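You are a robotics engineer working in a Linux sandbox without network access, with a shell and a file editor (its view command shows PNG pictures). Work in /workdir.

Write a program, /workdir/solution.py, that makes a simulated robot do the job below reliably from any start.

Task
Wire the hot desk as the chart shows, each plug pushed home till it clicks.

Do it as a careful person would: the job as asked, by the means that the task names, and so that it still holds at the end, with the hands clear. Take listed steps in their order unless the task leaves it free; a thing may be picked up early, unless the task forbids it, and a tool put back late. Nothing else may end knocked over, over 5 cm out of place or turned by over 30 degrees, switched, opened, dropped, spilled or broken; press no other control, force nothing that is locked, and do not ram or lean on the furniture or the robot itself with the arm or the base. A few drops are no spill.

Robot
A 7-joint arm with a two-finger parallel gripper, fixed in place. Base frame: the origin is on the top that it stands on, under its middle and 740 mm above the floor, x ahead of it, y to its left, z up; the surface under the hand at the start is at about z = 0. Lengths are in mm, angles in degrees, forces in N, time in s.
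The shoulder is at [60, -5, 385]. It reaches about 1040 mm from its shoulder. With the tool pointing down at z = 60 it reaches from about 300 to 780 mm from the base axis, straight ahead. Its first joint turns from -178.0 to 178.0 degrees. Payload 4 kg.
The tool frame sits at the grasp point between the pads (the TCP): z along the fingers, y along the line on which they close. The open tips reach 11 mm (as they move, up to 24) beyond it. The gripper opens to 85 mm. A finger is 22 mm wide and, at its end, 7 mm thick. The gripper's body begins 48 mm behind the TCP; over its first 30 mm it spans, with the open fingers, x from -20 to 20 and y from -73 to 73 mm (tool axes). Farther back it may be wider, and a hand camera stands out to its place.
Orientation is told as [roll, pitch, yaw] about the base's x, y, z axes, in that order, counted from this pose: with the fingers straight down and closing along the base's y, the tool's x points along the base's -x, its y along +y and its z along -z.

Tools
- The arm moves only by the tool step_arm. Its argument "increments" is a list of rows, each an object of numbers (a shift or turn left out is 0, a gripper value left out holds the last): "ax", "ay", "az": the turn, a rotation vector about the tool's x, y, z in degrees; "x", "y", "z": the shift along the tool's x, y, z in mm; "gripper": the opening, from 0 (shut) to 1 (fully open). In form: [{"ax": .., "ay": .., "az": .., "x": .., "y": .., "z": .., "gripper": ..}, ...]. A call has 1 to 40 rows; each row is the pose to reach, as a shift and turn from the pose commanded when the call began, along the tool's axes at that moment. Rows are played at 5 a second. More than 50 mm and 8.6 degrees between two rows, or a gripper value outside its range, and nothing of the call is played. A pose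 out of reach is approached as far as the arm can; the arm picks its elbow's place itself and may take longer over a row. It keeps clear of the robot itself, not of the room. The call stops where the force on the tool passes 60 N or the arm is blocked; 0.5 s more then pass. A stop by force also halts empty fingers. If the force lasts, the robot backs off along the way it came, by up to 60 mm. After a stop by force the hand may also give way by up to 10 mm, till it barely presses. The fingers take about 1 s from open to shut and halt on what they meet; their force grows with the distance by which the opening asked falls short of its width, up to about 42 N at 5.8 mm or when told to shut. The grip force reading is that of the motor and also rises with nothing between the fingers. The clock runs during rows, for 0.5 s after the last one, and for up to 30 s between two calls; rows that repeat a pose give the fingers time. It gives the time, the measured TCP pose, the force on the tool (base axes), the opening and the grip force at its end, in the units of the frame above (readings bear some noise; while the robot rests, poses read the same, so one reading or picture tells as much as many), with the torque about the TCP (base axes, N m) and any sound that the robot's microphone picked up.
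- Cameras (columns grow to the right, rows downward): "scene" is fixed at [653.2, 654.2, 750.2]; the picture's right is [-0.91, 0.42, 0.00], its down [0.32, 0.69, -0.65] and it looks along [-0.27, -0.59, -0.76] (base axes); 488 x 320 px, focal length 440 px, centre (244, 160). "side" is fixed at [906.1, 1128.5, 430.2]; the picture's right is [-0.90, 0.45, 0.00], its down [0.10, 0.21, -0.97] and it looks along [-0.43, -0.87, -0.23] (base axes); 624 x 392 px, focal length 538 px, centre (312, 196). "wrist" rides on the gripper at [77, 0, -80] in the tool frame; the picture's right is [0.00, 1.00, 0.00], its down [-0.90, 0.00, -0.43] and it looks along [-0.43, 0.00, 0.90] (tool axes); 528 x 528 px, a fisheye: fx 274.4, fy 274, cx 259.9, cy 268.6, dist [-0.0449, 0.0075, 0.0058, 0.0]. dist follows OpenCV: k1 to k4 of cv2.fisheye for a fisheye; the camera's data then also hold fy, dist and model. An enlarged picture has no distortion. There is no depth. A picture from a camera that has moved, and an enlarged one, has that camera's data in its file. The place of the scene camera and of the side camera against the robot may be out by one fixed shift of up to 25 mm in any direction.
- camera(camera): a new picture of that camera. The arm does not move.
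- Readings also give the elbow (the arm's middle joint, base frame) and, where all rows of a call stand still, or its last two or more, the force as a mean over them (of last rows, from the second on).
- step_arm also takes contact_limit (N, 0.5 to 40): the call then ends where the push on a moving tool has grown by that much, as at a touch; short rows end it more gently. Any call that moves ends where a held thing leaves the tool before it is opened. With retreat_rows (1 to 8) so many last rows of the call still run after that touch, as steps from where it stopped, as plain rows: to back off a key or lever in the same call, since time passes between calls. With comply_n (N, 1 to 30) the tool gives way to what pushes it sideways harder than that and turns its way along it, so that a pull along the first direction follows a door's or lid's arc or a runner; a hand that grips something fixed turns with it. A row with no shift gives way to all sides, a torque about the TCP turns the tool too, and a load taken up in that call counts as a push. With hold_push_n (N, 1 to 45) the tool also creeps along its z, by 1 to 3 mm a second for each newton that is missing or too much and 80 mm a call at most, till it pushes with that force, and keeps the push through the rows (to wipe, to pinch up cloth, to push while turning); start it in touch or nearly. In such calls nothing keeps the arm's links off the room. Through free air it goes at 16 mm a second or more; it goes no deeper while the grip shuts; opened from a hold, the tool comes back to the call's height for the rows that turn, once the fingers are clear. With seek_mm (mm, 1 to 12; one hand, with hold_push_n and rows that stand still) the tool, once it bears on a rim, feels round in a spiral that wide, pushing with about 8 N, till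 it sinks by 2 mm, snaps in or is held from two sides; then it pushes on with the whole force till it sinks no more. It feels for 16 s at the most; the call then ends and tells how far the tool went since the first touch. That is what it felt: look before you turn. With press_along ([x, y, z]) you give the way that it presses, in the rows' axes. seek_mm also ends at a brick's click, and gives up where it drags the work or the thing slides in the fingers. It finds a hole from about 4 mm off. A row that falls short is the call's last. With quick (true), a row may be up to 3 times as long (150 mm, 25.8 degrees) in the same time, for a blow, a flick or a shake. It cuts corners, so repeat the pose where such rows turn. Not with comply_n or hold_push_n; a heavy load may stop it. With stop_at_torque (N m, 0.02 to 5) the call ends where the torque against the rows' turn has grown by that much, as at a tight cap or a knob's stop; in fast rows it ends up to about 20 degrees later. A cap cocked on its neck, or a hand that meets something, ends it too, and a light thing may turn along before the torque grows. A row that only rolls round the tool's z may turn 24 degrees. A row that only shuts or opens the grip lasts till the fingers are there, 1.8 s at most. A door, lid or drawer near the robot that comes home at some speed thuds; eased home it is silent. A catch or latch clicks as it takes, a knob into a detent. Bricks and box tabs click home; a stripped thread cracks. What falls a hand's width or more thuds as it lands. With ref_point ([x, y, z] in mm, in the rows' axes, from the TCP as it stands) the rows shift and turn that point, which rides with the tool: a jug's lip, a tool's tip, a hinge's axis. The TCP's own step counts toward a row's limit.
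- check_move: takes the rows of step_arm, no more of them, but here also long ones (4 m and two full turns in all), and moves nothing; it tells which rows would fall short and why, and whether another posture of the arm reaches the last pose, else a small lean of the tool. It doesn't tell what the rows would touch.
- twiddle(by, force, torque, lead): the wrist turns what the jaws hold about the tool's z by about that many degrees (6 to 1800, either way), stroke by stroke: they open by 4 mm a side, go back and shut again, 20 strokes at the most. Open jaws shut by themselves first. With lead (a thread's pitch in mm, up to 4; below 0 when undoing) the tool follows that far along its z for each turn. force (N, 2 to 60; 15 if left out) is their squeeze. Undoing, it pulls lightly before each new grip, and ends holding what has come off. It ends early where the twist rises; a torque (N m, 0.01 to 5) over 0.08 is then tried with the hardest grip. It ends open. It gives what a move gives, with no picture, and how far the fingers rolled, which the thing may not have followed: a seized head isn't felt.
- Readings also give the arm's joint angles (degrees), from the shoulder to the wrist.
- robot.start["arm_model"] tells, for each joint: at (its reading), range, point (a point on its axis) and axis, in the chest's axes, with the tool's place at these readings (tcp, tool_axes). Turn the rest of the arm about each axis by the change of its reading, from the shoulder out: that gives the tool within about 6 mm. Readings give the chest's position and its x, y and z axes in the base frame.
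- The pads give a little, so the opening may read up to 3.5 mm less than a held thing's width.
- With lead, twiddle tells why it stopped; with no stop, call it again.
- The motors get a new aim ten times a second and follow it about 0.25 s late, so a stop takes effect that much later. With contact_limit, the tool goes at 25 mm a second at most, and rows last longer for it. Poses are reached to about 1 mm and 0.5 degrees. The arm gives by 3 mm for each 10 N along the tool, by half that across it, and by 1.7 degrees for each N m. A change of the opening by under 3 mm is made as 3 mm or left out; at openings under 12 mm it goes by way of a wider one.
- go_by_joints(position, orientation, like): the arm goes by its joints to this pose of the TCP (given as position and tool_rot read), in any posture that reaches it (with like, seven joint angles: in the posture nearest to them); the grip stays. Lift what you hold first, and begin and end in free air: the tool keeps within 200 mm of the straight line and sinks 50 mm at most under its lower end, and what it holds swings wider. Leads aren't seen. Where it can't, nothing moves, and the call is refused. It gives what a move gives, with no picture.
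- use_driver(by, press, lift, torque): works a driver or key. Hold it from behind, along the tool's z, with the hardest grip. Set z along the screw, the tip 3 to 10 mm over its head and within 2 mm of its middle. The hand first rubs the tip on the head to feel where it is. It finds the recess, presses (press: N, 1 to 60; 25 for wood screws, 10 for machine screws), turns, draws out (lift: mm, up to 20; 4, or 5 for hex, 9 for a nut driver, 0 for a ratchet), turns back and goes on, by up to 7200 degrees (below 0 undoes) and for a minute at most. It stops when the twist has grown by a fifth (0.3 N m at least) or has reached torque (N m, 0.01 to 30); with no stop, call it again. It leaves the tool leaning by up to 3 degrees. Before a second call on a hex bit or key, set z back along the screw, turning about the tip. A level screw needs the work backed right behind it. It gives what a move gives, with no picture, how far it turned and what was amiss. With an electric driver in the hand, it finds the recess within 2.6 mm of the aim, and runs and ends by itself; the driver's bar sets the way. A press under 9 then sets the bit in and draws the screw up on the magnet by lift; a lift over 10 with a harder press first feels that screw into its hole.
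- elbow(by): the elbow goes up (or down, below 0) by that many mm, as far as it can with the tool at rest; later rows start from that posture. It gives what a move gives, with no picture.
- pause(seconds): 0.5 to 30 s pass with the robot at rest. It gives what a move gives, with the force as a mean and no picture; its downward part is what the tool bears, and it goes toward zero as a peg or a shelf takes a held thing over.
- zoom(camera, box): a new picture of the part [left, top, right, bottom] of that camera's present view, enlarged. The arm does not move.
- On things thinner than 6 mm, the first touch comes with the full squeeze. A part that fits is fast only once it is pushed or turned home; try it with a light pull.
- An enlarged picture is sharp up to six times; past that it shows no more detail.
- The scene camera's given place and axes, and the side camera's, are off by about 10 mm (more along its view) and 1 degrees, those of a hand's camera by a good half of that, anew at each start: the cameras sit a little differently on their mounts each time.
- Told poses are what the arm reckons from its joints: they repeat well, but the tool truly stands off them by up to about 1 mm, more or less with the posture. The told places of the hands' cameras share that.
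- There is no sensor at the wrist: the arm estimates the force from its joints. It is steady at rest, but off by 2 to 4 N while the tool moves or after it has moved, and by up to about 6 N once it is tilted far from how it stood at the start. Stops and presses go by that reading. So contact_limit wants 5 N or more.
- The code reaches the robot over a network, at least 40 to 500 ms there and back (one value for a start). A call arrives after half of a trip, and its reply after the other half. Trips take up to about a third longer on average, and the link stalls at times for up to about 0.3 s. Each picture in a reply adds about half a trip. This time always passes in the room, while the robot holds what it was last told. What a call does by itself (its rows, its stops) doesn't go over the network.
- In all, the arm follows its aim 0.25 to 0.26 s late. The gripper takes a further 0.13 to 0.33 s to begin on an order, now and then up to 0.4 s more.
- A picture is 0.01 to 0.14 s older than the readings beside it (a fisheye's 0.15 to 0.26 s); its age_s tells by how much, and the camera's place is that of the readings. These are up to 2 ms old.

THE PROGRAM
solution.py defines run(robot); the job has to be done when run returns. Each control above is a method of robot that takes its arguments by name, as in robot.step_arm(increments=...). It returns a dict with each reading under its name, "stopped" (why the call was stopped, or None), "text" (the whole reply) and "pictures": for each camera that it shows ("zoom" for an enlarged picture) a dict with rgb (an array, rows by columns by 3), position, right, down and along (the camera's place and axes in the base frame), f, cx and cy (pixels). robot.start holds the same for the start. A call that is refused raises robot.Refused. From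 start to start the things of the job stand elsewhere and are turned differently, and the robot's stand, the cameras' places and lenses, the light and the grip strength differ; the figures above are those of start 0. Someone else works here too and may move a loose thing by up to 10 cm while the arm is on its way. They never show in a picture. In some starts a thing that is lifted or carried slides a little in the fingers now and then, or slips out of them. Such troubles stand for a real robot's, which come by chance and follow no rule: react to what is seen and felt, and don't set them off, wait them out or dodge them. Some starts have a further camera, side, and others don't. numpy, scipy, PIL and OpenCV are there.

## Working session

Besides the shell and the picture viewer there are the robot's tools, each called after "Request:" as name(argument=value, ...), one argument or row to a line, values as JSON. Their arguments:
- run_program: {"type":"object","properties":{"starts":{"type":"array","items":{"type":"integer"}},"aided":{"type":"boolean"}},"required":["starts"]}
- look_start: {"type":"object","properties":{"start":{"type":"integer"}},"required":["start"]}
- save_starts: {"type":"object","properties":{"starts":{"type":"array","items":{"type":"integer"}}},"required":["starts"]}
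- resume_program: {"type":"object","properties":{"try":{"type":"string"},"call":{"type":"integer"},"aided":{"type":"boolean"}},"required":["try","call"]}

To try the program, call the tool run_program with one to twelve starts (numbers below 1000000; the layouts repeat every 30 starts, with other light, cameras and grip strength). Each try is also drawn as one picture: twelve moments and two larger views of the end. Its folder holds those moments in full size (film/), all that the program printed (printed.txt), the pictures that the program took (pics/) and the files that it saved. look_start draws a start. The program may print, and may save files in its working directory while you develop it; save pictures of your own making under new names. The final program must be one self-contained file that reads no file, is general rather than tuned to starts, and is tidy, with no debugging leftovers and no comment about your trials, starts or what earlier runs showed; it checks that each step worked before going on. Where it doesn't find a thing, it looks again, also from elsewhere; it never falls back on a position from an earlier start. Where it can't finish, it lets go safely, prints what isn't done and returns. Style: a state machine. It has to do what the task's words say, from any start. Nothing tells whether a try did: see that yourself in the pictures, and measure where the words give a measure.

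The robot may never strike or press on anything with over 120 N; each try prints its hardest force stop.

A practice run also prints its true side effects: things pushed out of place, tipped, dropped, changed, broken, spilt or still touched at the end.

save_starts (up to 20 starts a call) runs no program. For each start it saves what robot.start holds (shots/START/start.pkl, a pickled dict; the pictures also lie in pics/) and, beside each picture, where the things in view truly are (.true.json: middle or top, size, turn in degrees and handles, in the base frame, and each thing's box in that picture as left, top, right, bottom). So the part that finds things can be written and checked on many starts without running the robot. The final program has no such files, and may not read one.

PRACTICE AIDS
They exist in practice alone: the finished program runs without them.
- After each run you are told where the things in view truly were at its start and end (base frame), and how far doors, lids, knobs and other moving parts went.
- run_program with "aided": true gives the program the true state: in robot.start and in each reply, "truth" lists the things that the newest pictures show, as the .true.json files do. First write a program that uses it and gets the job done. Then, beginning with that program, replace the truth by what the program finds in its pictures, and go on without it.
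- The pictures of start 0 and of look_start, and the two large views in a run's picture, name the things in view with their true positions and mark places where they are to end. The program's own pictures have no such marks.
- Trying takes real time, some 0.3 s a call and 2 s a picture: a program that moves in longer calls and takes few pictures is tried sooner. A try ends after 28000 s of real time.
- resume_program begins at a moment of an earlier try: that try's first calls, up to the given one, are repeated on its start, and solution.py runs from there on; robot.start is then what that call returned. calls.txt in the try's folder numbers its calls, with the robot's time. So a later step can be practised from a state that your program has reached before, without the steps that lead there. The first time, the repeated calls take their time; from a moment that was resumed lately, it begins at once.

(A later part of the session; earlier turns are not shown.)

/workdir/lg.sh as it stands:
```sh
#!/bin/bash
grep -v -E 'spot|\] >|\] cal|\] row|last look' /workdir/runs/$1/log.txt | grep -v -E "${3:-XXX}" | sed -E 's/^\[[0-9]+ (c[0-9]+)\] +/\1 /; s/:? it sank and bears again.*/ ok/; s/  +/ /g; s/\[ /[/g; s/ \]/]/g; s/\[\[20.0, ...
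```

View /workdir/v/c.png

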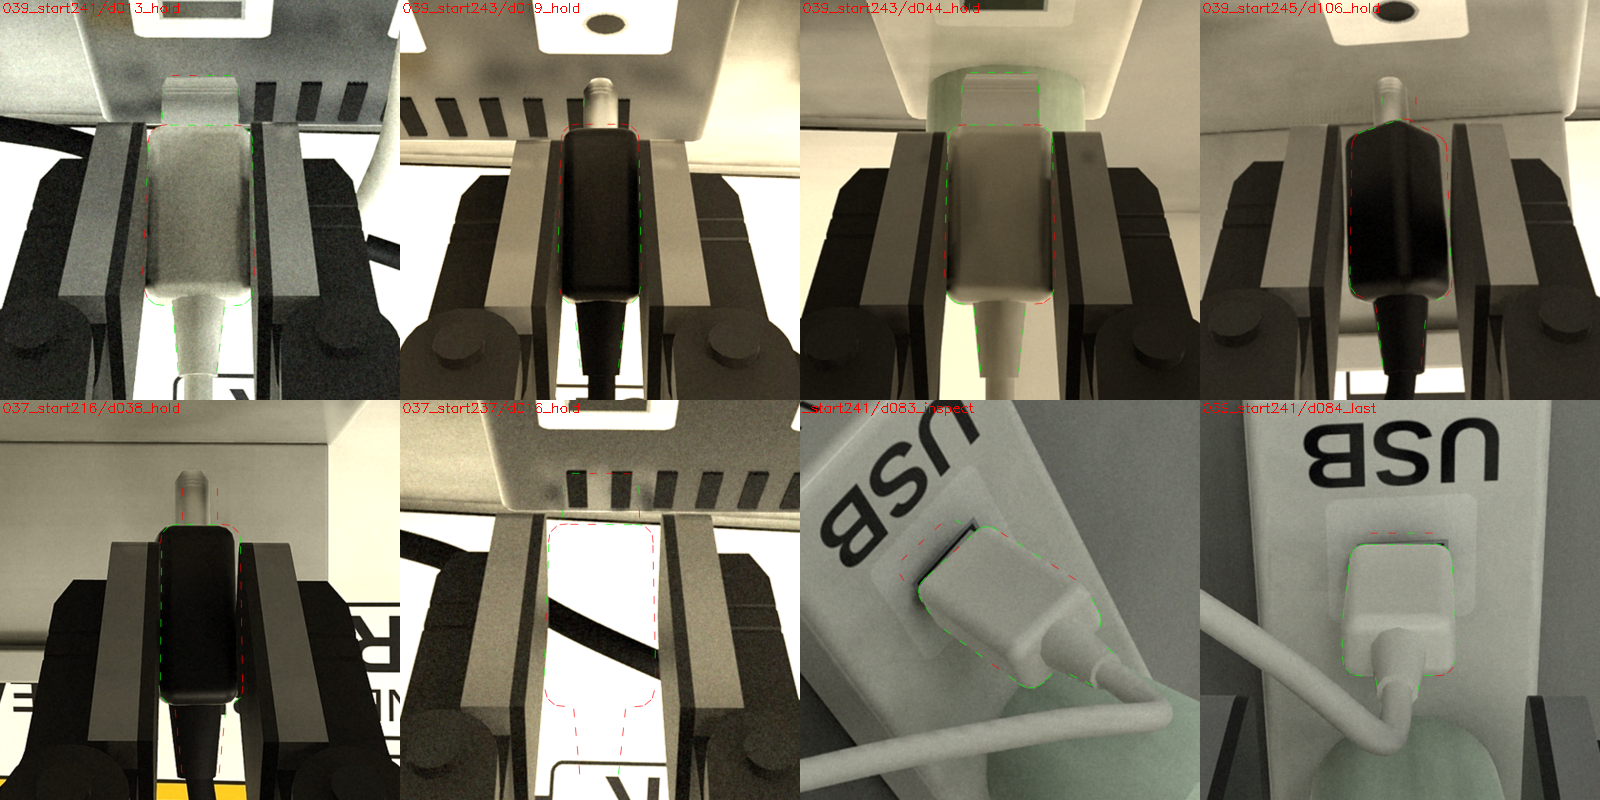

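```bash
cd /workdir; wc -l src/*.py; cat f.sh; . ./f.sh; f 039_start245 | head -150
```

```text
   192 src/a_geom.py
   460 src/b_arm.py
   132 src/c_sockets.py
   314 src/d_plugs.py
    48 src/dev_collect.py
    62 src/dev_log.py
     9 src/dev_x.py
   145 src/e_plan.py
   387 src/f_desk.py
   613 src/g_job.py
  2362 total
f () 
{ 
    ./lg.sh $1 120 "$X" | uniq -f2 | sed -E 's/ inspect / /; s/ \[-?[0-9.]+ -?[0-9.]+\] $//; s/no plan (direct|detour)_plan/no \1/; s/\.[0-9]( |\])/\1/g' | awk '/ plan /{sub(/^c[0-9]+ plan/,""); sub(/\[.*/,""); printf " ->%s", $0; next} {printf "\n%s", $0}'
}
X='seen|spot|eased|> |last look|hold 1[0-9.]+ 0.[5-9][0-9]* -?0.[0-9] -?[01] |shut|follow|light [a-z]+ [A-Z]|parked|firm|push |dragged|withdraw off'

c52 drift [0 -0 0] looks 7 n 42 9 miss 0 0 row [284 384 0] 0.0
c57 no direct black [598 -74.] 0
c57 no direct black [198 -58.] 180
c68 black 0 [598 -74 6] -2 -> (None, False) 
c94 no direct black [172 -50.] 180
c105 black 0 [170 -50 6] 179 -> (None, False) 
c116 opening 0.0
!! c116 take: the fingers did not close on the black plug alone
c124 no direct black [172 -48.] 180
c124 no detour black [172 -48.] 180
c133 black 0 [561 -109 6.] 0 -> ('panel POWER', True) 
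!! c171 push_home: the black plug does not click into panel POWER
c186 no direct black [60 -38.] 172
c196 black 0 [199 -70 15] -103 [-39 -21] [[5.5, 5], [20.0, 20]] -> ('dock POWER', True) 
c240 no direct black [44 -40.] 172
c252 black 0 [42 -39 6] 177 -> (None, False) 
!! c262 take: the fingers met something beside the black plug
c270 no direct black [46 -40.] 180
c279 black 0 [42 -39 6] 177 -> (None, False) 
c291 stopped step_arm stopped in row 11: the held thing left the tool; the commanded pose is now the measured one [0.0, 
c291 opening 0.0
!! c291 take: the fingers did not close on the black plug alone
c309 no direct black [78 -38.] 172
c309 no detour black [78 -38.] 172
c320 drag touch black 6 [0 -1 1]
!! c345 inspect: the black plug is no longer there
c362 no direct black [138 -390.] -15
!! c367 inspect: the black plug is no longer there
c378 no direct black [644 -426.] 180
!! c385 inspect: the black plug is no longer there
c410 black dock POWER 0 [75 0 44] -98 -> HOIST 
c423 heard pop step_arm
c459 yellow 0 [618 -164 6] -6 -> ('panel SPARE', False) 
c501 yellow panel SPARE 1 [399 0 57] -93 -> ('phone LINE', True) 
c527 seek 0.5
c528 back 0 [-3 -1]
!! c531 insert: something is in the way above phone LINE
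c567 yellow 0 [247 -120 8] 45 -> ('panel SPARE', False) 
c614 yellow panel SPARE 0 [400 -0 57] 116 -> ('phone LINE', True) 
c675 yellow 0 [339 -162 8] -94 -> (None, False) 
c721 yellow 0 [247 -131 7] -124 -> (None, False) 
c760 yellow 0 [322 -224 7] -96 -> ('panel PHONE', True) 
c820 white 0 [14 -156 5] 177 -> ('light USB', True) 
c880 drag touch white 10 [-0 -0 1]
c900 white 0 [275 -127 4] -44 -> ('dock USB', True) 
c940 no direct black [380 -72.] -68
c949 black 0 [380 -71 8] -62 -> (None, False) 
c968 hold 15 0 0 35 
c990 black 0 [401 -104 7] -49 -> ('panel POWER', True) 
c1044 black 0 [385 -271 6] -81 [-3 -0] [[16.0, 20], [20.0, 20]] -> ('dock POWER', True) 
c1059 hold 12 0 2 1 
c1097 blue 0 [73 -282 6] -178 -> ('dock DATA', True) 
c1147 blue 0 [365 -192 6] -61 -> ('panel DATA', True) 
c1182 heard pop go_by_joints
!! c1200 The black plug has come loose from panel POWER.
!! c1225 inspect: the black plug is no longer there
c1243 astray black
c1249 black dock POWER 1 [75 -0 45] 97 -> HOIST 
c1262 heard pop step_arm
c1303 no direct black [302 -76.] -120
c1315 black 0 [305 -84 17] -95 [-50 -3] [[7.5, 2], [20.0, 20]]
!! c1315 inspect: the black plug does not show clearly
c1330 no direct black [464 -430.] 142
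c1340 black 0 [491 -132 7] 41 -> ('panel POWER', True) 
c1359 hold 16 1 0 -37 
!! c1379 push_home: the black plug does not click into panel POWER
c1391 heard thud go_by_joints
c1404 no direct black [544 -204.] -128
c1415 black 0 [551 -197 7] 54 [-0 64] [[8.5, 20], [20.0, 20]]
!! c1415 inspect: the black plug does not show clearly
c1432 no direct black [554 -442.] 158
c1432 no direct black [544 -206.] -128
!! c1436 inspect: the black plug is no longer there
c1452 no direct black [462 -430.] 142
c1452 no direct black [544 -206.] -128
!! c1456 inspect: the black plug is no longer there
c1472 no direct black [544 -206.] -128
c1472 no direct black [644 -424.] 172
c1480 black 0 [545 -205 7] -129 -> (None, False) 
c1530 black 0 [319 -191 6] 175 -> HOIST 
c1583 black 1 [441 -153 10] 7 -> ('panel POWER', True) 
c1622 heard pop go_by_joints
!! c1636 The blue plug has come loose from panel DATA.
c1654 astray black
c1658 black panel POWER 0 [250 1 50] -92
!! c1658 inspect: the black plug cannot be taken as it lies
c1674 astray black ->c1674 no plan hoist_plan black 
c1682 blue 0 [275 -172 6] -106 -> ('panel DATA', True)  ->c1725 no plan hoist_plan black 
c1725 no direct black [328 -68.] -112
c1735 black 0 [322 -114 24] -173 [-20 -2] [[20.0, 8], [20.0, 20]]
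!! c1735 inspect: the black plug does not show clearly ->c1751 no plan hoist_plan black 
c1751 no direct black [340 -42.] 60
c1751 no detour black [340 -42.] 60
c1761 drag touch black 7 [0 -3 2.] ->c1781 no plan hoist_plan black 
c1781 no direct black [336 -38.] -165
c1781 no detour black [336 -38.] -165
c1789 drag touch black 12 [-1 -2 1] ->c1810 no plan hoist_plan black 
c1820 drag touch black 27 [-0 -4 -0]
c1839 astray black ->c1839 no plan hoist_plan black 
!! c1839 choose: no plug can be taken to its socket ->c1854 no plan hoist_plan black 
c1854 no direct black [326 -38.] 165
c1854 no detour black [326 -38.] 165
c1862 drag touch black 22 [-2 -4 2] ->c1881 no plan hoist_plan black 
c1881 no direct black [326 -128.] -135
!! c1884 inspect: the black plug is no longer there ->c1902 no plan hoist_plan black 
c1902 no direct black [326 -128.] -135
!! c1905 inspect: the black plug is no longer there
c1923 astray black ->c1923 no plan hoist_plan black 
!! c1923 choose: no plug can be taken to its socket
c1938 astray black ->c1938 no plan hoist_plan black 
!! c1938 choose: no plug can be taken to its socket
c1953 astray black ->c1953 no plan hoist_plan black 
!! c1953 choose: no plug can be taken to its socket
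c1968 astray black ->c1968 no plan hoist_plan black 
!! c1968 choose: no plug can be taken to its socket
c1983 astray black ->c1983 no plan hoist_plan black 
!! c1983 choose: no plug can be taken to its socket
c1998 astray black ->c1998 no plan hoist_plan black 
!! c1998 choose: no plug can be taken to its socket
c2013 astray black ->c2013 no plan hoist_plan black 
!! c2013 choose: no plug can be taken to its socket
c2028 astray black ->c2028 no plan hoist_plan black 
!! c2028 choose: no plug can be taken to its socket
c2043 astray black ->c2043 no plan hoist_plan black 
!! c2043 choose: no plug can be taken to its socket
c2058 astray black ->c2058 no plan hoist_plan black 
!! c2058 choose: no plug can be taken to its socket
c2073 astray black ->c2073 no plan hoist_plan black 
!! c2073 choose: no plug can be taken to its socket
!! c2075 Not done: black lead at dock POWER
```

```bash
cd /workdir; cat src/g_job.py
```

```text
# ------------------------------------------------------------------ the state machine

MOST_SETBACKS = 30
MOST_PICKS = 70
PATIENCE = 6       # how many picks a lead gets for one click before it is laid out anew
HANGING = 440.0    # from this height a lead hangs clear of the desk


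class Job:
    """Each state is a method that does one step, checks it and returns the next state."""

    def __init__(self, robot):
        self.arm = Arm(robot)
        self.room = self.arm.room
        self.row = self.desk = None
        self.setbacks = 0
        self.picks = dict.fromkeys(CHART, 0)   # for each lead, since its last click
        self.pressed = set()     # the sockets whose plugs were given a second push
        self.heeded = 0          # how many of the sounds heard have been dealt with
        self.taken = 0           # how many had been heard when the plug in hand was taken
        self.plug = None         # the plug being worked on
        self.planners = ()       # the kinds of plan that may be made for it
        self.plan = None
        self.views = []          # the close pictures of it
        self.hold = None         # its pose in the tool's frame while it is held
        self.end = None          # where it is being carried

    def run(self):
        state = self.find_devices
        while state and self.setbacks < MOST_SETBACKS + 5:
            snapshot(self, state)  # DEV
            try:
                state = state()
            except (Setback, self.arm.robot.Refused, ValueError) as trouble:
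                print(f"{state.__name__}: {trouble}")
                trace(trouble)  # DEV
                self.setbacks += 1
                state = self.recover
        if state:
            self.arm.fingers(30)
        missing = [f"{colour} lead at {socket}" for colour, ends in CHART.items()
                   for socket in ends if self.desk is None or socket not in self.desk.home]
        print("Not done: " + ", ".join(missing) if missing else "All plugs are home.")

    # ---- finding the sockets

    def find_devices(self):
        """Look down on the desk from several places until the row of sockets shows."""
        arm, views, score = self.arm, [], 0
        arm.move(shifted(arm.pose, max(0, 400 - arm.pose[2, 3]) * UP), mm=40)
        arm.fingers(30)
        for direction, top in ((22, 22), (40, 130), (0, 270), (-25, 0), (65, 65)):
            target = 540 * level(direction)
            if arm.try_aim(target, [UP, UP - 0.2 * level(direction)], 520, 20,
                           top + np.arange(-30, 31, 15)):
                views += [arm.zoom(target + side * arm.pose[:3, 1], 270) for side in (-170, 170)]
                score, self.row = find_row(views)
                log('row', score, self.row[:3, 3], bearing(self.row[:3, 0]), arm.joints)  # DEV
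                if score > 0.8 and not self.setbacks:
                    break
        if score < 0.55:
            raise Setback("the sockets are not in sight")
        self.room.furnish(self.row)
        return self.measure_sockets

    def measure_sockets(self):
        """Sight the sockets from many sides, which also calibrates the camera's mount."""
        arm, sightings = self.arm, []
        looks = [(150, (0, -0.25, 1), 90), (380, (0, -0.6, 1), 90), (380, (-0.3, -0.1, 1), 0),
                 (150, (0.2, -0.2, 1), 180), (280, (0, -0.3, 1), 270), (80, (0, -0.6, 1), 45),
                 (420, (0.2, -0.3, 1), 180), (300, (0, -0.9, 1), 270)]
        for look, (along, outward, top) in enumerate(looks):
            row = self.row
            headings = bearing(row[:3, 0]) + top + np.arange(-30, 31, 15)
            if not arm.try_aim(place_in(row, (along, 0, 35)), [row[:3, :3] @ outward], 320, 14,
                               headings):
                continue
            for middle, radius in ((82, 110), (325, 105), (490, 60)):
                if abs(middle - along) < 220:
                    view = arm.zoom(place_in(row, (middle, 0, 35)), radius)
                    sightings += sight_sockets(view, row, look, 21)
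            if len(sightings) > 3:
                arm.drift, arm.mount_error, self.row, misses = adjust(sightings, row)
                sightings = [s for s, miss in zip(sightings, misses) if miss < 1.5]
        log('drift', arm.drift, 'looks', len({s[1] for s in sightings}), 'n', len(sightings), len({s[0] for s in sightings}), 'miss', round(np.median(misses), 2), round(max(misses), 2), 'row', self.row[:3, 3], round(bearing(self.row[:3, 0]), 2))  # DEV
        if len({s[0] for s in sightings}) < len(PORTS) - 2 or len({s[1] for s in sightings}) < 4:
            raise Setback("the sockets do not show well enough")
        self.room.furnish(self.row)
        self.desk = Desk(self.room, self.row)
        return self.survey

    # ---- choosing a plug

    def plan_view(self, view, plane, xs, ys):
        """Likeness maps of a lattice of points before the stand, less what hand and devices hide."""
        points = lattice(plane, xs, ys)
        valid = clear_of_hand(view, points) & ~self.room.hidden(view.eye, plane, xs, ys)
        valid &= points[..., 0] > 100
        if valid.mean() < 0.02:
            return dict.fromkeys(CHART, np.zeros(valid.shape, np.float32))
        return likeness_maps(view.colours(points), 1 / (xs[1] - xs[0]), valid)

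    def spot_on_desk(self, view):
        """The plugs that seem to lie on the desk in a picture, each with a score."""
        desk, plane, xs, ys = self.desk, self.row @ pose((0, 0, 9)), DESK_ALONG, DESK_ACROSS
        maps, spots = self.plan_view(view, plane, xs, ys), []
        for colour in CHART:
            desk.maps[colour] = np.maximum(desk.maps[colour], maps[colour])
            for score, x, y, heading in spot_plugs(maps[colour], kind_of(colour)):
                T = plane @ pose((xs[x], ys[y], 0), turn([0, 0, heading]))
                plug = Plug(colour, T, clutter=clutter_round(maps, colour, x, y, heading))
                spots.append((score - 0.08 * desk.tries_at(T), plug))
        return spots

    def survey(self):
        """Find the plugs that lie on the desk, from more places if some do not show."""
        arm, desk, row = self.arm, self.desk, self.row
        if len(desk.home) == 2 * len(CHART) or arm.heard("pop", self.heeded):
            return self.verify
        desk.maps, desk.loose = dict.fromkeys(CHART, 0), []
        lengthwise = bearing(desk.front) + np.array([0, 20, -20, 180, 160, 200])
        outwards = [UP + k * row[:3, 0] for k in (0, -0.2, 0.2, -0.4)]
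        spots, looks = [], 0
        for above, targets, radius in ((290, (70, 290, 510), 200), (520, (520,), 260),
                                       (80, (80,), 260), (300, (300,), 260)):
            if not arm.try_aim(place_in(row, (above, -180, 0)), outwards, 480, 22,
                               lengthwise if len(targets) > 1 else range(0, 360, 20)):
                continue
            looks += 1
            for along in targets:
                spots += self.spot_on_desk(arm.zoom(place_in(row, (along, -180, 0)), radius))
            if desk.sort_out(spots) > 0.78:
                break
        for plug in desk.loose: log('  spot', plug.colour, desk.in_row(plug.pose)[:2, 3].round(), round(bearing(desk.in_row(plug.pose)[:3, 0])), round(float(plug.clutter), 2))  # DEV
        if not looks:
            raise Setback("the desk cannot be looked at")
        for colour in CHART:
            seen = len(desk.lying(colour))
            if seen < desk.missing(colour) and (self.picks[colour] or not seen):
                log('  astray', colour)  # DEV
                self.picks[colour] += PATIENCE if looks > 1 else 2
        return self.choose

    def begin(self, plug, planner):
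        """Take up a plug if the planner finds a way."""
        self.plug, self.planners, self.plan = plug, (planner,), planner(plug)
        if not self.plan: log('  no plan', planner.__name__, plug.colour, self.desk.in_row(plug.pose)[:2, 3].round(), round(bearing(self.desk.in_row(plug.pose)[:3, 0])))  # DEV
        return self.plan is not None

    def begin_hoist(self, colour):
        return any(self.begin(plug, self.desk.hoist_plan) for plug in self.desk.handles(colour))

    def choose(self):
        """Pick the plug to deal with next, and the way to deal with it."""
        desk = self.desk
        if len(desk.tries) >= MOST_PICKS:
            return self.finish
        for colour in filter(desk.open_sockets, CHART):
            if any(self.begin(plug, desk.aside_plan) for plug in desk.blockers(colour)):
                return self.inspect
            if self.picks[colour] >= PATIENCE and self.begin_hoist(colour):
                return self.inspect
        options = [(desk.difficulty(plug) + extra, means, plug)
                   for plug in [*desk.standing.values(), *desk.loose] if desk.goals(plug)
                   for means, extra in (("direct", 0), ("detour", 0.9), ("any", 2.5))]
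        for _, means, plug in sorted(options, key=lambda option: option[0]):
            self.plug = plug
            if desk.tries_at(plug.pose) % 3 == 2 and desk.drag_way(plug):
                return self.drag
            if means != "any":
                if self.begin(plug, desk.direct_plan if means == "direct" else desk.detour_plan):
                    self.planners = (desk.direct_plan, desk.detour_plan)
                    return self.inspect
            elif desk.drag_way(plug):
                return self.drag
            elif self.begin_hoist(plug.colour):
                return self.inspect
        raise Setback("no plug can be taken to its socket")

    def count_try(self):
        self.desk.tries.append(self.plug.pose[:3, 3])
        self.picks[self.plug.colour] += 1

    def drag(self):
        """Press the shut fingers on a plug that they cannot get round, and draw it into the open."""
        arm = self.arm
        way, tool, pull = self.desk.drag_way(self.plug)
        self.count_try()
        arm.fingers(0)
        arm.travel(way[:1])
        arm.follow(way)
        arm.settle(shifted(tool, 20 * UP))
        arm.move(shifted(tool, -4 * UP), mm=1.5, contact_limit=5)
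        log('  drag touch', self.plug.colour, tip_height(arm.pose), arm.force)  # DEV
        arm.move(shifted(arm.pose, -1.5 * UP))
        arm.move(shifted(arm.pose, pull), mm=5, contact_limit=15)
        log('  dragged', tip_height(arm.pose), arm.force, arm.stopped)  # DEV
        arm.move(shifted(arm.pose, 40 * UP), contact_limit=15)
        arm.fingers(30)
        return self.survey

    # ---- taking a plug

    def inspect_standing(self):
        arm, desk, plug = self.arm, self.desk, self.plug
        mouth = desk.sockets[plug.socket]
        slants = np.roll((0, -0.5, 0.5, -1), 1 - desk.tries_at(plug.pose))
        arm.aim(plug.pose[:3, 3], [desk.front + UP + k * self.row[:3, 0] for k in slants], 230, 10,
                near=self.plan.postures[0])
        self.views = [arm.zoom(plug.pose[:3, 3], 40)]
        found, share = fit_standing(self.views, plug.colour, plug.pose, mouth, (0, 9, -9, 18, -18))
        if share > 0.5:
            plug.pose = found
        elif self.shows_empty(self.views[0], plug.socket) or desk.tries_at(plug.pose) > 3:
            desk.empty(plug.socket)
        return share

    def inspect_lying(self):
        arm, plug, near = self.arm, self.plug, self.plan.postures[0]
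        ahead = plug.pose[:3, 0]
        arm.aim(plug.pose[:3, 3], [UP - k * ahead for k in (0.15, 0.4, -0.2, 0.7)], 250, 10,
                near=near)
        view = arm.zoom(plug.pose[:3, 3], 55)
        plane, span = pose((*plug.pose[:2, 3], 9)), np.arange(-75.0, 76)
        spots = spot_plugs(self.plan_view(view, plane, span, span)[plug.colour], plug.kind)
        if not spots:
            raise Setback(f"the {plug.colour} plug is no longer there")
        _, x, y, heading = min(spots, key=lambda spot: np.hypot(span[spot[1]], span[spot[2]]))
        plug.pose = plane @ pose((span[x], span[y], -2), turn([0, 0, heading]))
        ahead, side = plug.pose[:3, :2].T
        side = side if side @ self.desk.front > 0 else -side
        arm.aim(plug.pose[:3, 3], [UP + j * side - k * ahead for k in (0.15, 0.6)
                                   for j in (0.55, -0.55)], 250, 10, near=near)
        self.views = [view, arm.zoom(plug.pose[:3, 3], 40)]
        plug.pose, share = fit_lying(self.views, plug.colour, plug.pose)
        plane = frame((*plug.pose[:2, 3], 5), plug.pose[:3, 0] * (1, 1, 0), UP)
        plug.space = free_widths(self.plan_view(view, plane, SPAN, SPAN), plug.kind)
        return share

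    def inspect_cord(self):
        arm, plug = self.arm, self.plug
        arm.aim(plug.pose[:3, 3], [UP + k * plug.pose[:3, 0] for k in (0, 0.3, -0.3, 0.6, -0.6)],
                250, 10, near=self.plan.postures[0])
        plane, span = pose(plug.pose[:3, 3]), np.arange(-45.0, 46)
        maps = self.plan_view(arm.zoom(plane[:3, 3], 60), plane, span, span)
        score, x, y, heading = min(spot_cord(maps[plug.colour]), default=(0, 0, 0, 0),
                                   key=lambda spot: np.hypot(span[spot[1]], span[spot[2]]))
        plug.pose = plane @ pose((span[x], span[y], 0), turn([0, 0, heading]))
        return score

    def inspect(self):
        """Measure the plug from near by, and see how much room the fingers have."""
        plug = self.plug
        self.count_try()
        share = (self.inspect_cord() if plug.kind is CORD else
                 self.inspect_standing() if plug.socket else self.inspect_lying())
        log('  inspect', plug.colour, plug.socket or '', round(share, 2), self.desk.in_row(plug.pose)[:3, 3], round(bearing(self.desk.in_row(plug.pose)[:3, 0])), np.degrees(np.arcsin(plug.pose[2, :2])), np.round(plug.space, 1).tolist())  # DEV
        dump('inspect', self.views, plug.colour, plug.pose)  # DEV
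        if share <= 0.5:
            raise Setback(f"the {plug.colour} plug does not show clearly")
        self.plan = next(filter(None, (planner(plug) for planner in self.planners)), None)
        if self.plan is None:
            if self.desk.drag_way(plug):
                return self.drag
            raise Setback(f"the {plug.colour} plug cannot be taken as it lies")
        log('  plan', self.plan.goal[1:] if self.plan.goal else 'HOIST', self.row[:3, :3].T @ self.plan.grasp.tool[:3, 2])  # DEV
        return self.take

    def last_look(self):
        """Where the plug is, as seen with the fingers just before it."""
        arm, plug = self.arm, self.plug
        arm.rest()
        view = arm.zoom(plug.pose[:3, 3], 35)
        if plug.socket:
            found, share = fit_plug(self.views + [view], plug.colour, plug.pose,
                                    (2, 1, 1, 3, 5, 5), mouth=self.desk.sockets[plug.socket])
        else:
            narrow = upright_face(plug.pose)[1]
            spread = (3, 0.1, 3, 0.3, 3, 0.1) if narrow else (3, 3, 0.1, 0.3, 0.1, 3)
            found, share = fit_plug([view], plug.colour, plug.pose, spread)
        log('  last look', round(share, 2), (inverse(plug.pose) @ found)[:3, 3], turn_vector((inverse(plug.pose) @ found)[:3, :3]))  # DEV
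< truncated lines 282-315 >
...f.push_home
        if not arm.move(plug.lifted(arm.pose), contact_limit=25):
            if arm.opening > plug.kind.body[2] - 3 and "left the tool" not in str(arm.stopped):
                arm.move(tool, contact_limit=10)
            raise Setback(f"the {plug.colour} plug does not come up")
        self.hold = hold
        self.desk.empty(plug.socket)
        if self.plan.goal is None:
            return self.hoist
        self.check_hold()
        return self.carry

    def draw_cord_aside(self):
        """The fingers have caught a cord that loops over the plug: pull it gently out of the way."""
        arm = self.arm
        T = shifted(arm.pose, 60 * self.desk.front + 25 * UP)
        poses = chain([arm.pose, T])
        if joint_path(poses, self.room, arm.joints)[1] is not None:
            arm.move(T, contact_limit=7)

    def holding(self):
        return self.hold is not None and self.arm.opening > self.plug.kind.body[2] - 3

    def check_hold(self):
        """See that the plug is still in the fingers, and allow for any slide or roll."""
        arm, colour = self.arm, self.plug.colour
        arm.rest()
        if not self.holding():
            raise Setback(f"the {colour} plug has slipped out")
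        view = arm.zoom(place_in(arm.pose @ self.hold, (4, 0, 0)), 36)
        slid, roll, share = fit_held(view, colour, self.hold, arm.opening)
        log('  hold', round(arm.opening, 1), round(share, 2), round(slid, 1), round(roll), true_hold(arm.pose @ self.hold, colour))  # DEV
        dump('hold', [view], colour, view.hand @ self.hold @ pose((slid, 0, 0), turn([roll, 0, 0])))  # DEV
        self.hold = self.hold @ pose((slid * (abs(slid) > 1.2), 0, 0),
                                     turn([roll * (abs(roll) > 3), 0, 0]))
        if self.plan.goal.socket and (share < 0.4 or abs(slid) > 7):
            raise Setback(f"the {colour} plug has shifted far in the fingers")
        return roll

    def plan_carry(self, goal):
        """The postures that take the held plug to above a goal, or None."""
        arm = self.arm
        way = self.desk.carry_plan(self.plug, self.hold, goal, [arm.pose], arm.joints)
        if way:
            self.plan, self.end = self.plan._replace(goal=goal), way[0]
        return way and way[3]

    def carry(self):
        """Take the plug to above its goal."""
        others = self.desk.goals(self.plug) if self.plan.goal.socket else []
        for goal in [self.plan.goal, *others]:
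            way = self.plan_carry(goal)
            if way is not None:
                self.arm.follow(way)
                return self.insert if goal.socket else self.lay_down
        raise Setback(f"no free way for the {self.plug.colour} plug")

    # ---- putting a plug down

    def hoist(self):
        """Lift the held plug until its lead hangs free, and lay the lead out on the open desk."""
        arm, desk, plug = self.arm, self.desk, self.plug
        self.picks[plug.colour] = 0
        desk.hoists[plug.colour] += 1
        x, y, _ = desk.in_row(arm.pose)[:3, 3]
        arm.hover(place_in(self.row, (np.clip(x, 80, 520), np.clip(y, -200, -110), HANGING)))
        for socket in CHART[plug.colour]:
            desk.standing.pop(socket, None)
        for goal in desk.lane_ends(plug.colour):
            for end in desk.ends(goal, plug.kind, self.hold):
                tool = end @ inverse(self.hold)
                descent = chain([shifted(tool, 130 * UP), shifted(tool, 50 * UP), tool])
                joints = joint_path(descent, self.room)[1]
                if joints is not None and self.room.hand_clearance(descent, 30.0, False).min() > 5:
                    behind = end[:3, 3] - 280 * goal.poses[0][:3, 0]
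                    arm.hover(np.array([*behind[:2], HANGING]), joints[0])
                    arm.travel(joints[:1])
                    arm.follow(joints[:-2])
                    self.plan, self.end = self.plan._replace(goal=goal), end
                    return self.lay_down
        raise Setback(f"no place to lay the {plug.colour} lead")

    def put_back(self):
        """Find a place on the desk for the held plug."""
        arm, desk = self.arm, self.desk
        arm.move(shifted(arm.pose, max(0, 90 - tip_height(arm.pose)) * UP), contact_limit=25)
        held = Plug(self.plug.colour, arm.pose @ self.hold)
        for goal in [*islice(desk.better_places(held), 8),
                     *desk.places(held, range(0, 360, 45))[:60]]:
            if self.plan_carry(goal) is not None:
                return self.carry
        self.plan = self.plan._replace(goal=desk.lane_ends(held.colour)[0])
        return self.hoist

    def lay_down(self):
        """Lower the held plug until it rests, to take it anew."""
        self.arm.move(shifted(self.end, -2 * UP) @ inverse(self.hold), contact_limit=8)
        return self.release

    def withdraw(self):
        """Draw the open fingers back from their work, then away from the sockets and up."""
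        arm, start = self.arm, self.arm.pose
        outs = (110, 50, 0) if self.desk.in_row(start)[1, 3] > -25 else (0,)
        least = min(self.room.hand_clearance(start, arm.opening) - 1, 2)
        for out, (back, up) in product(outs, ((50, 0), (25, 25), (0, 40))):
            clear = backed(start, back, up)
            for T in ways_out(shifted(clear, out * self.desk.front), CORD_HEIGHT):
                poses = chain([start, clear, T])
                if self.room.hand_clearance(poses, arm.opening).min() <= least:
                    continue
                joints = joint_path(poses, self.room, arm.joints)[1]
                if joints is not None:
                    arm.move(clear, contact_limit=12)
                    if gap(arm.pose, clear)[0] > 4: log('  withdraw off', (arm.pose - clear)[:3, 3], arm.stopped, arm.force)  # DEV
                    if arm.stopped: log('  withdraw stopped', arm.stopped, arm.force)  # DEV
                    if not arm.stopped:
                        arm.follow(joints[len(chain([start, clear])):])
                    return
        log('  retreat')  # DEV
        arm.retreat()

    def release(self):
        """Let go and get clear."""
        if self.plan.goal.socket: log('  eased', self.arm.force, round(self.depth(), 1))  # DEV
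        self.arm.fingers(self.arm.opening + RELEASE)
        if self.plan.goal.socket: log('  eased, open', self.arm.force, round(self.depth(), 1))  # DEV
        self.hold = None
        self.withdraw()
        self.desk.loose = []
        return self.choose if self.desk.standing else self.survey

    # ---- plugging in

    def depth(self):
        """How deep the held plug's tip is in its socket, by the arm's readings."""
        rise = self.desk.rise(self.arm.pose @ self.hold, self.plan.goal.socket)
        return self.plug.kind.nose[0] - rise

    def press(self, T, force, **options):
        """Go to a pose while pushing straight down."""
        self.arm.play(between(self.arm.pose, T, 20, 4) + [T] * 7, hold_push_n=force,
                      press_along=(-self.arm.pose[2, :3]).tolist(), **options)

    def is_in(self):
        """Whether the nose is in the hole: it lies deep, or it sinks under a firmer push."""
        depth = self.depth()
        if depth > 0.33 * self.plug.kind.nose[0]:
            return True
        self.press(self.arm.pose, 15)
        log('  firm', round(self.depth(), 1))  # DEV
        return self.depth() > max(depth + 1.2, 2.0)

    def insert(self):
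        """Lower the plug with a light push, and feel round if its nose lands on the rim."""
        arm, plug, (_, socket, final) = self.arm, self.plug, self.plan.goal
        for aside in (0, 3, -3):
            start = self.end @ pose((0, 0, aside))
            if not arm.move(shifted(start, 12 * UP) @ inverse(self.hold), contact_limit=15):
                raise Setback(f"something is in the way above {socket}")
            if abs(self.check_hold()) > 15:
                return self.carry
            arm.move(start @ inverse(self.hold), contact_limit=8)
            aimed = arm.pose
            self.press(aimed, 9)
            log('  light', socket, round(self.depth(), 1), (inverse(self.end) @ arm.pose @ self.hold)[1:3, 3])  # DEV
            if self.is_in():
                self.press(shifted(arm.pose, (arm.pose - aimed)[:3, 3] * (1, 1, 0)), 9)
                return self.push_home if final else self.park
            self.press(arm.pose, 9, seek_mm=5)
            log('  seek', round(self.depth(), 1), (inverse(self.end) @ arm.pose @ self.hold)[1:3, 3], str(arm.stopped)[17:170])  # DEV
            wandered = (arm.pose - aimed)[:3, 3] * (1, 1, 0)
            if np.linalg.norm(wandered) > 5:
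                self.press(shifted(arm.pose, -wandered), 9)
                log('  back', round(self.depth(), 1), (inverse(self.end) @ arm.pose @ self.hold)[1:3, 3])  # DEV
            if self.is_in():
                return self.push_home if final else self.park
            arm.move(shifted(arm.pose, 8 * UP), contact_limit=30)
        raise Setback(f"the {plug.colour} plug does not find {socket}")

    def park(self):
        """Leave the plug standing in the socket, short of its latch, to take it with another grip."""
        arm, socket = self.arm, self.plan.goal.socket
        for force in (12, 14):
            if self.depth() < 0.6 * self.plug.kind.nose[0]:
                self.press(arm.pose, force)
        self.press(arm.pose, 5)
        log('  parked', round(self.depth(), 1))  # DEV
        self.desk.standing[socket] = Plug(self.plug.colour, arm.pose @ self.hold, socket)
        return self.release

    def stays_home(self):
        """Follow a click through, then ease off step by step; tells whether the plug stays down."""
        depth, heard = self.depth(), len(self.arm.sounds)
        if depth < self.plug.kind.nose[0] - 0.5:
            self.press(self.arm.pose, 26)
            log('  follow', round(depth, 1), round(self.depth(), 1))  # DEV
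        for force in (20, 12, 6):
            self.press(self.arm.pose, force)
        return self.depth() > depth - 4 and not self.arm.heard("pop", heard)

    def push_home(self):
        """Push the plug straight in until it clicks; if it sticks, rock it to and fro."""
        arm, plug, socket = self.arm, self.plug, self.plan.goal.socket
        pivot = pose(self.desk.sockets[socket], arm.pose[:3, :3])
        from_pivot = inverse(pivot) @ arm.pose
        for force, angle in [(16, 0), (22, 0), (25, 0), (25, 3), (25, -3), (25, 6), (25, -6),
                             (31, 0), (31, 3), (31, -3)]:
            T = pivot @ pose(axes=turn([0, angle, 0])) @ from_pivot
            T[2, 3] = arm.pose[2, 3]
            if angle and self.room.hand_clearance(T, arm.opening) < -2:
                continue
            self.press(T, force)
            if force > 16: log('  push', socket, force, angle, round(self.depth(), 1), arm.sounds[self.taken:], (inverse(self.end) @ arm.pose @ self.hold)[1:3, 3])  # DEV
            clicked_before = plug.socket == socket and force > 22
            if arm.heard("snap", self.taken) or clicked_before and self.depth() > plug.kind.nose[0]:
                if self.stays_home():
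                    self.desk.fill(socket, plug.colour, self.end)
                    self.picks[plug.colour] = 0
                    return self.release
                log('  came out', self.depth(), arm.force)  # DEV
                self.taken = len(arm.sounds)
            if not self.holding() or self.depth() > plug.kind.nose[0] + 4:
                break
        raise Setback(f"the {plug.colour} plug does not click into {socket}")

    # ---- checking the work

    def shows_empty(self, view, socket):
        near = pose(self.desk.sockets[socket], self.row[:3, :3])
        return find_socket(view, socket, near, 4) is not None

    def is_home(self, T, socket):
        return self.desk.rise(T, socket) < (2.2 if socket in self.pressed else 1.2)

    def look_at(self, plug):
        """Where a plug that has clicked in stands now, or None if it has left its socket."""
        arm, desk = self.arm, self.desk
        mouth, fits = desk.sockets[plug.socket], []
        for slant in (None, 0, -0.5, 0.5):
            if slant is not None and not arm.try_aim(
                    mouth, [desk.front + k * UP + slant * self.row[:3, 0] for k in (0.8, 1.3, 2)],
                    270, 10):
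                continue
            camera = arm.pose @ arm.mount
            ray = unit(mouth - camera[:3, 3])
            if ray @ camera[:3, 2] < 0.85 or ray[2] < -0.92 or ray @ desk.front > -0.3:
                continue
            view = arm.zoom(plug.pose[:3, 3], 38)
            if self.shows_empty(view, plug.socket):
                return None
            T, share = fit_standing([view], plug.colour, plug.pose, mouth, (0,))
            log('  seen', plug.socket, slant, round(share, 2), round(desk.rise(T, plug.socket), 1))  # DEV
            dump('seen', [view], plug.colour, T)  # DEV
            if share > 0.55 and self.is_home(T, plug.socket):
                return T
            fits.append((T, share))
        T, share = best_fit(fits, 0) if fits else (plug.pose, 1)
        return T if share > 0.55 else plug.pose if share > 0.45 else None

    def verify(self):
        """See that the plugs are still home, and take up again any that is not."""
        desk = self.desk
        self.heeded = len(self.arm.sounds)
        for socket, plug in sorted(desk.home.items(), key=lambda item: PORTS[item[0]].along):
            T = self.look_at(plug)
            if T is None or not self.is_home(T, socket):
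                print(f"The {plug.colour} plug has come loose from {socket}.")
                desk.empty(socket)
                if T is not None:
                    desk.standing[socket] = Plug(plug.colour, T, socket)
        if len(desk.home) < 2 * len(CHART) or self.arm.heard("pop", self.heeded):
            return self.survey
        return self.finish

    def finish(self):
        """Leave the hand open and high over the front of the desk."""
        if self.desk:
            self.arm.hover(place_in(self.row, (280, -200, 350)))
        return None

    def recover(self):
        """After a setback: put down what is held, get the hand clear and look again."""
        arm = self.arm
        if self.holding():
            if self.plan.goal is None or self.plan.goal.socket:
                return self.put_back
            if self.desk.in_row(arm.pose)[1, 3] < -50:
                arm.move(shifted(arm.pose, (20 - tip_height(arm.pose)) * UP), contact_limit=8)
        self.hold = None
        arm.fingers(max(arm.opening, 30))
        if self.desk and arm.is_low():
            self.withdraw()
        if self.setbacks >= MOST_SETBACKS:
            return self.finish
        return self.survey if self.desk else self.find_devices


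def run(robot):
    Job(robot).run()
```

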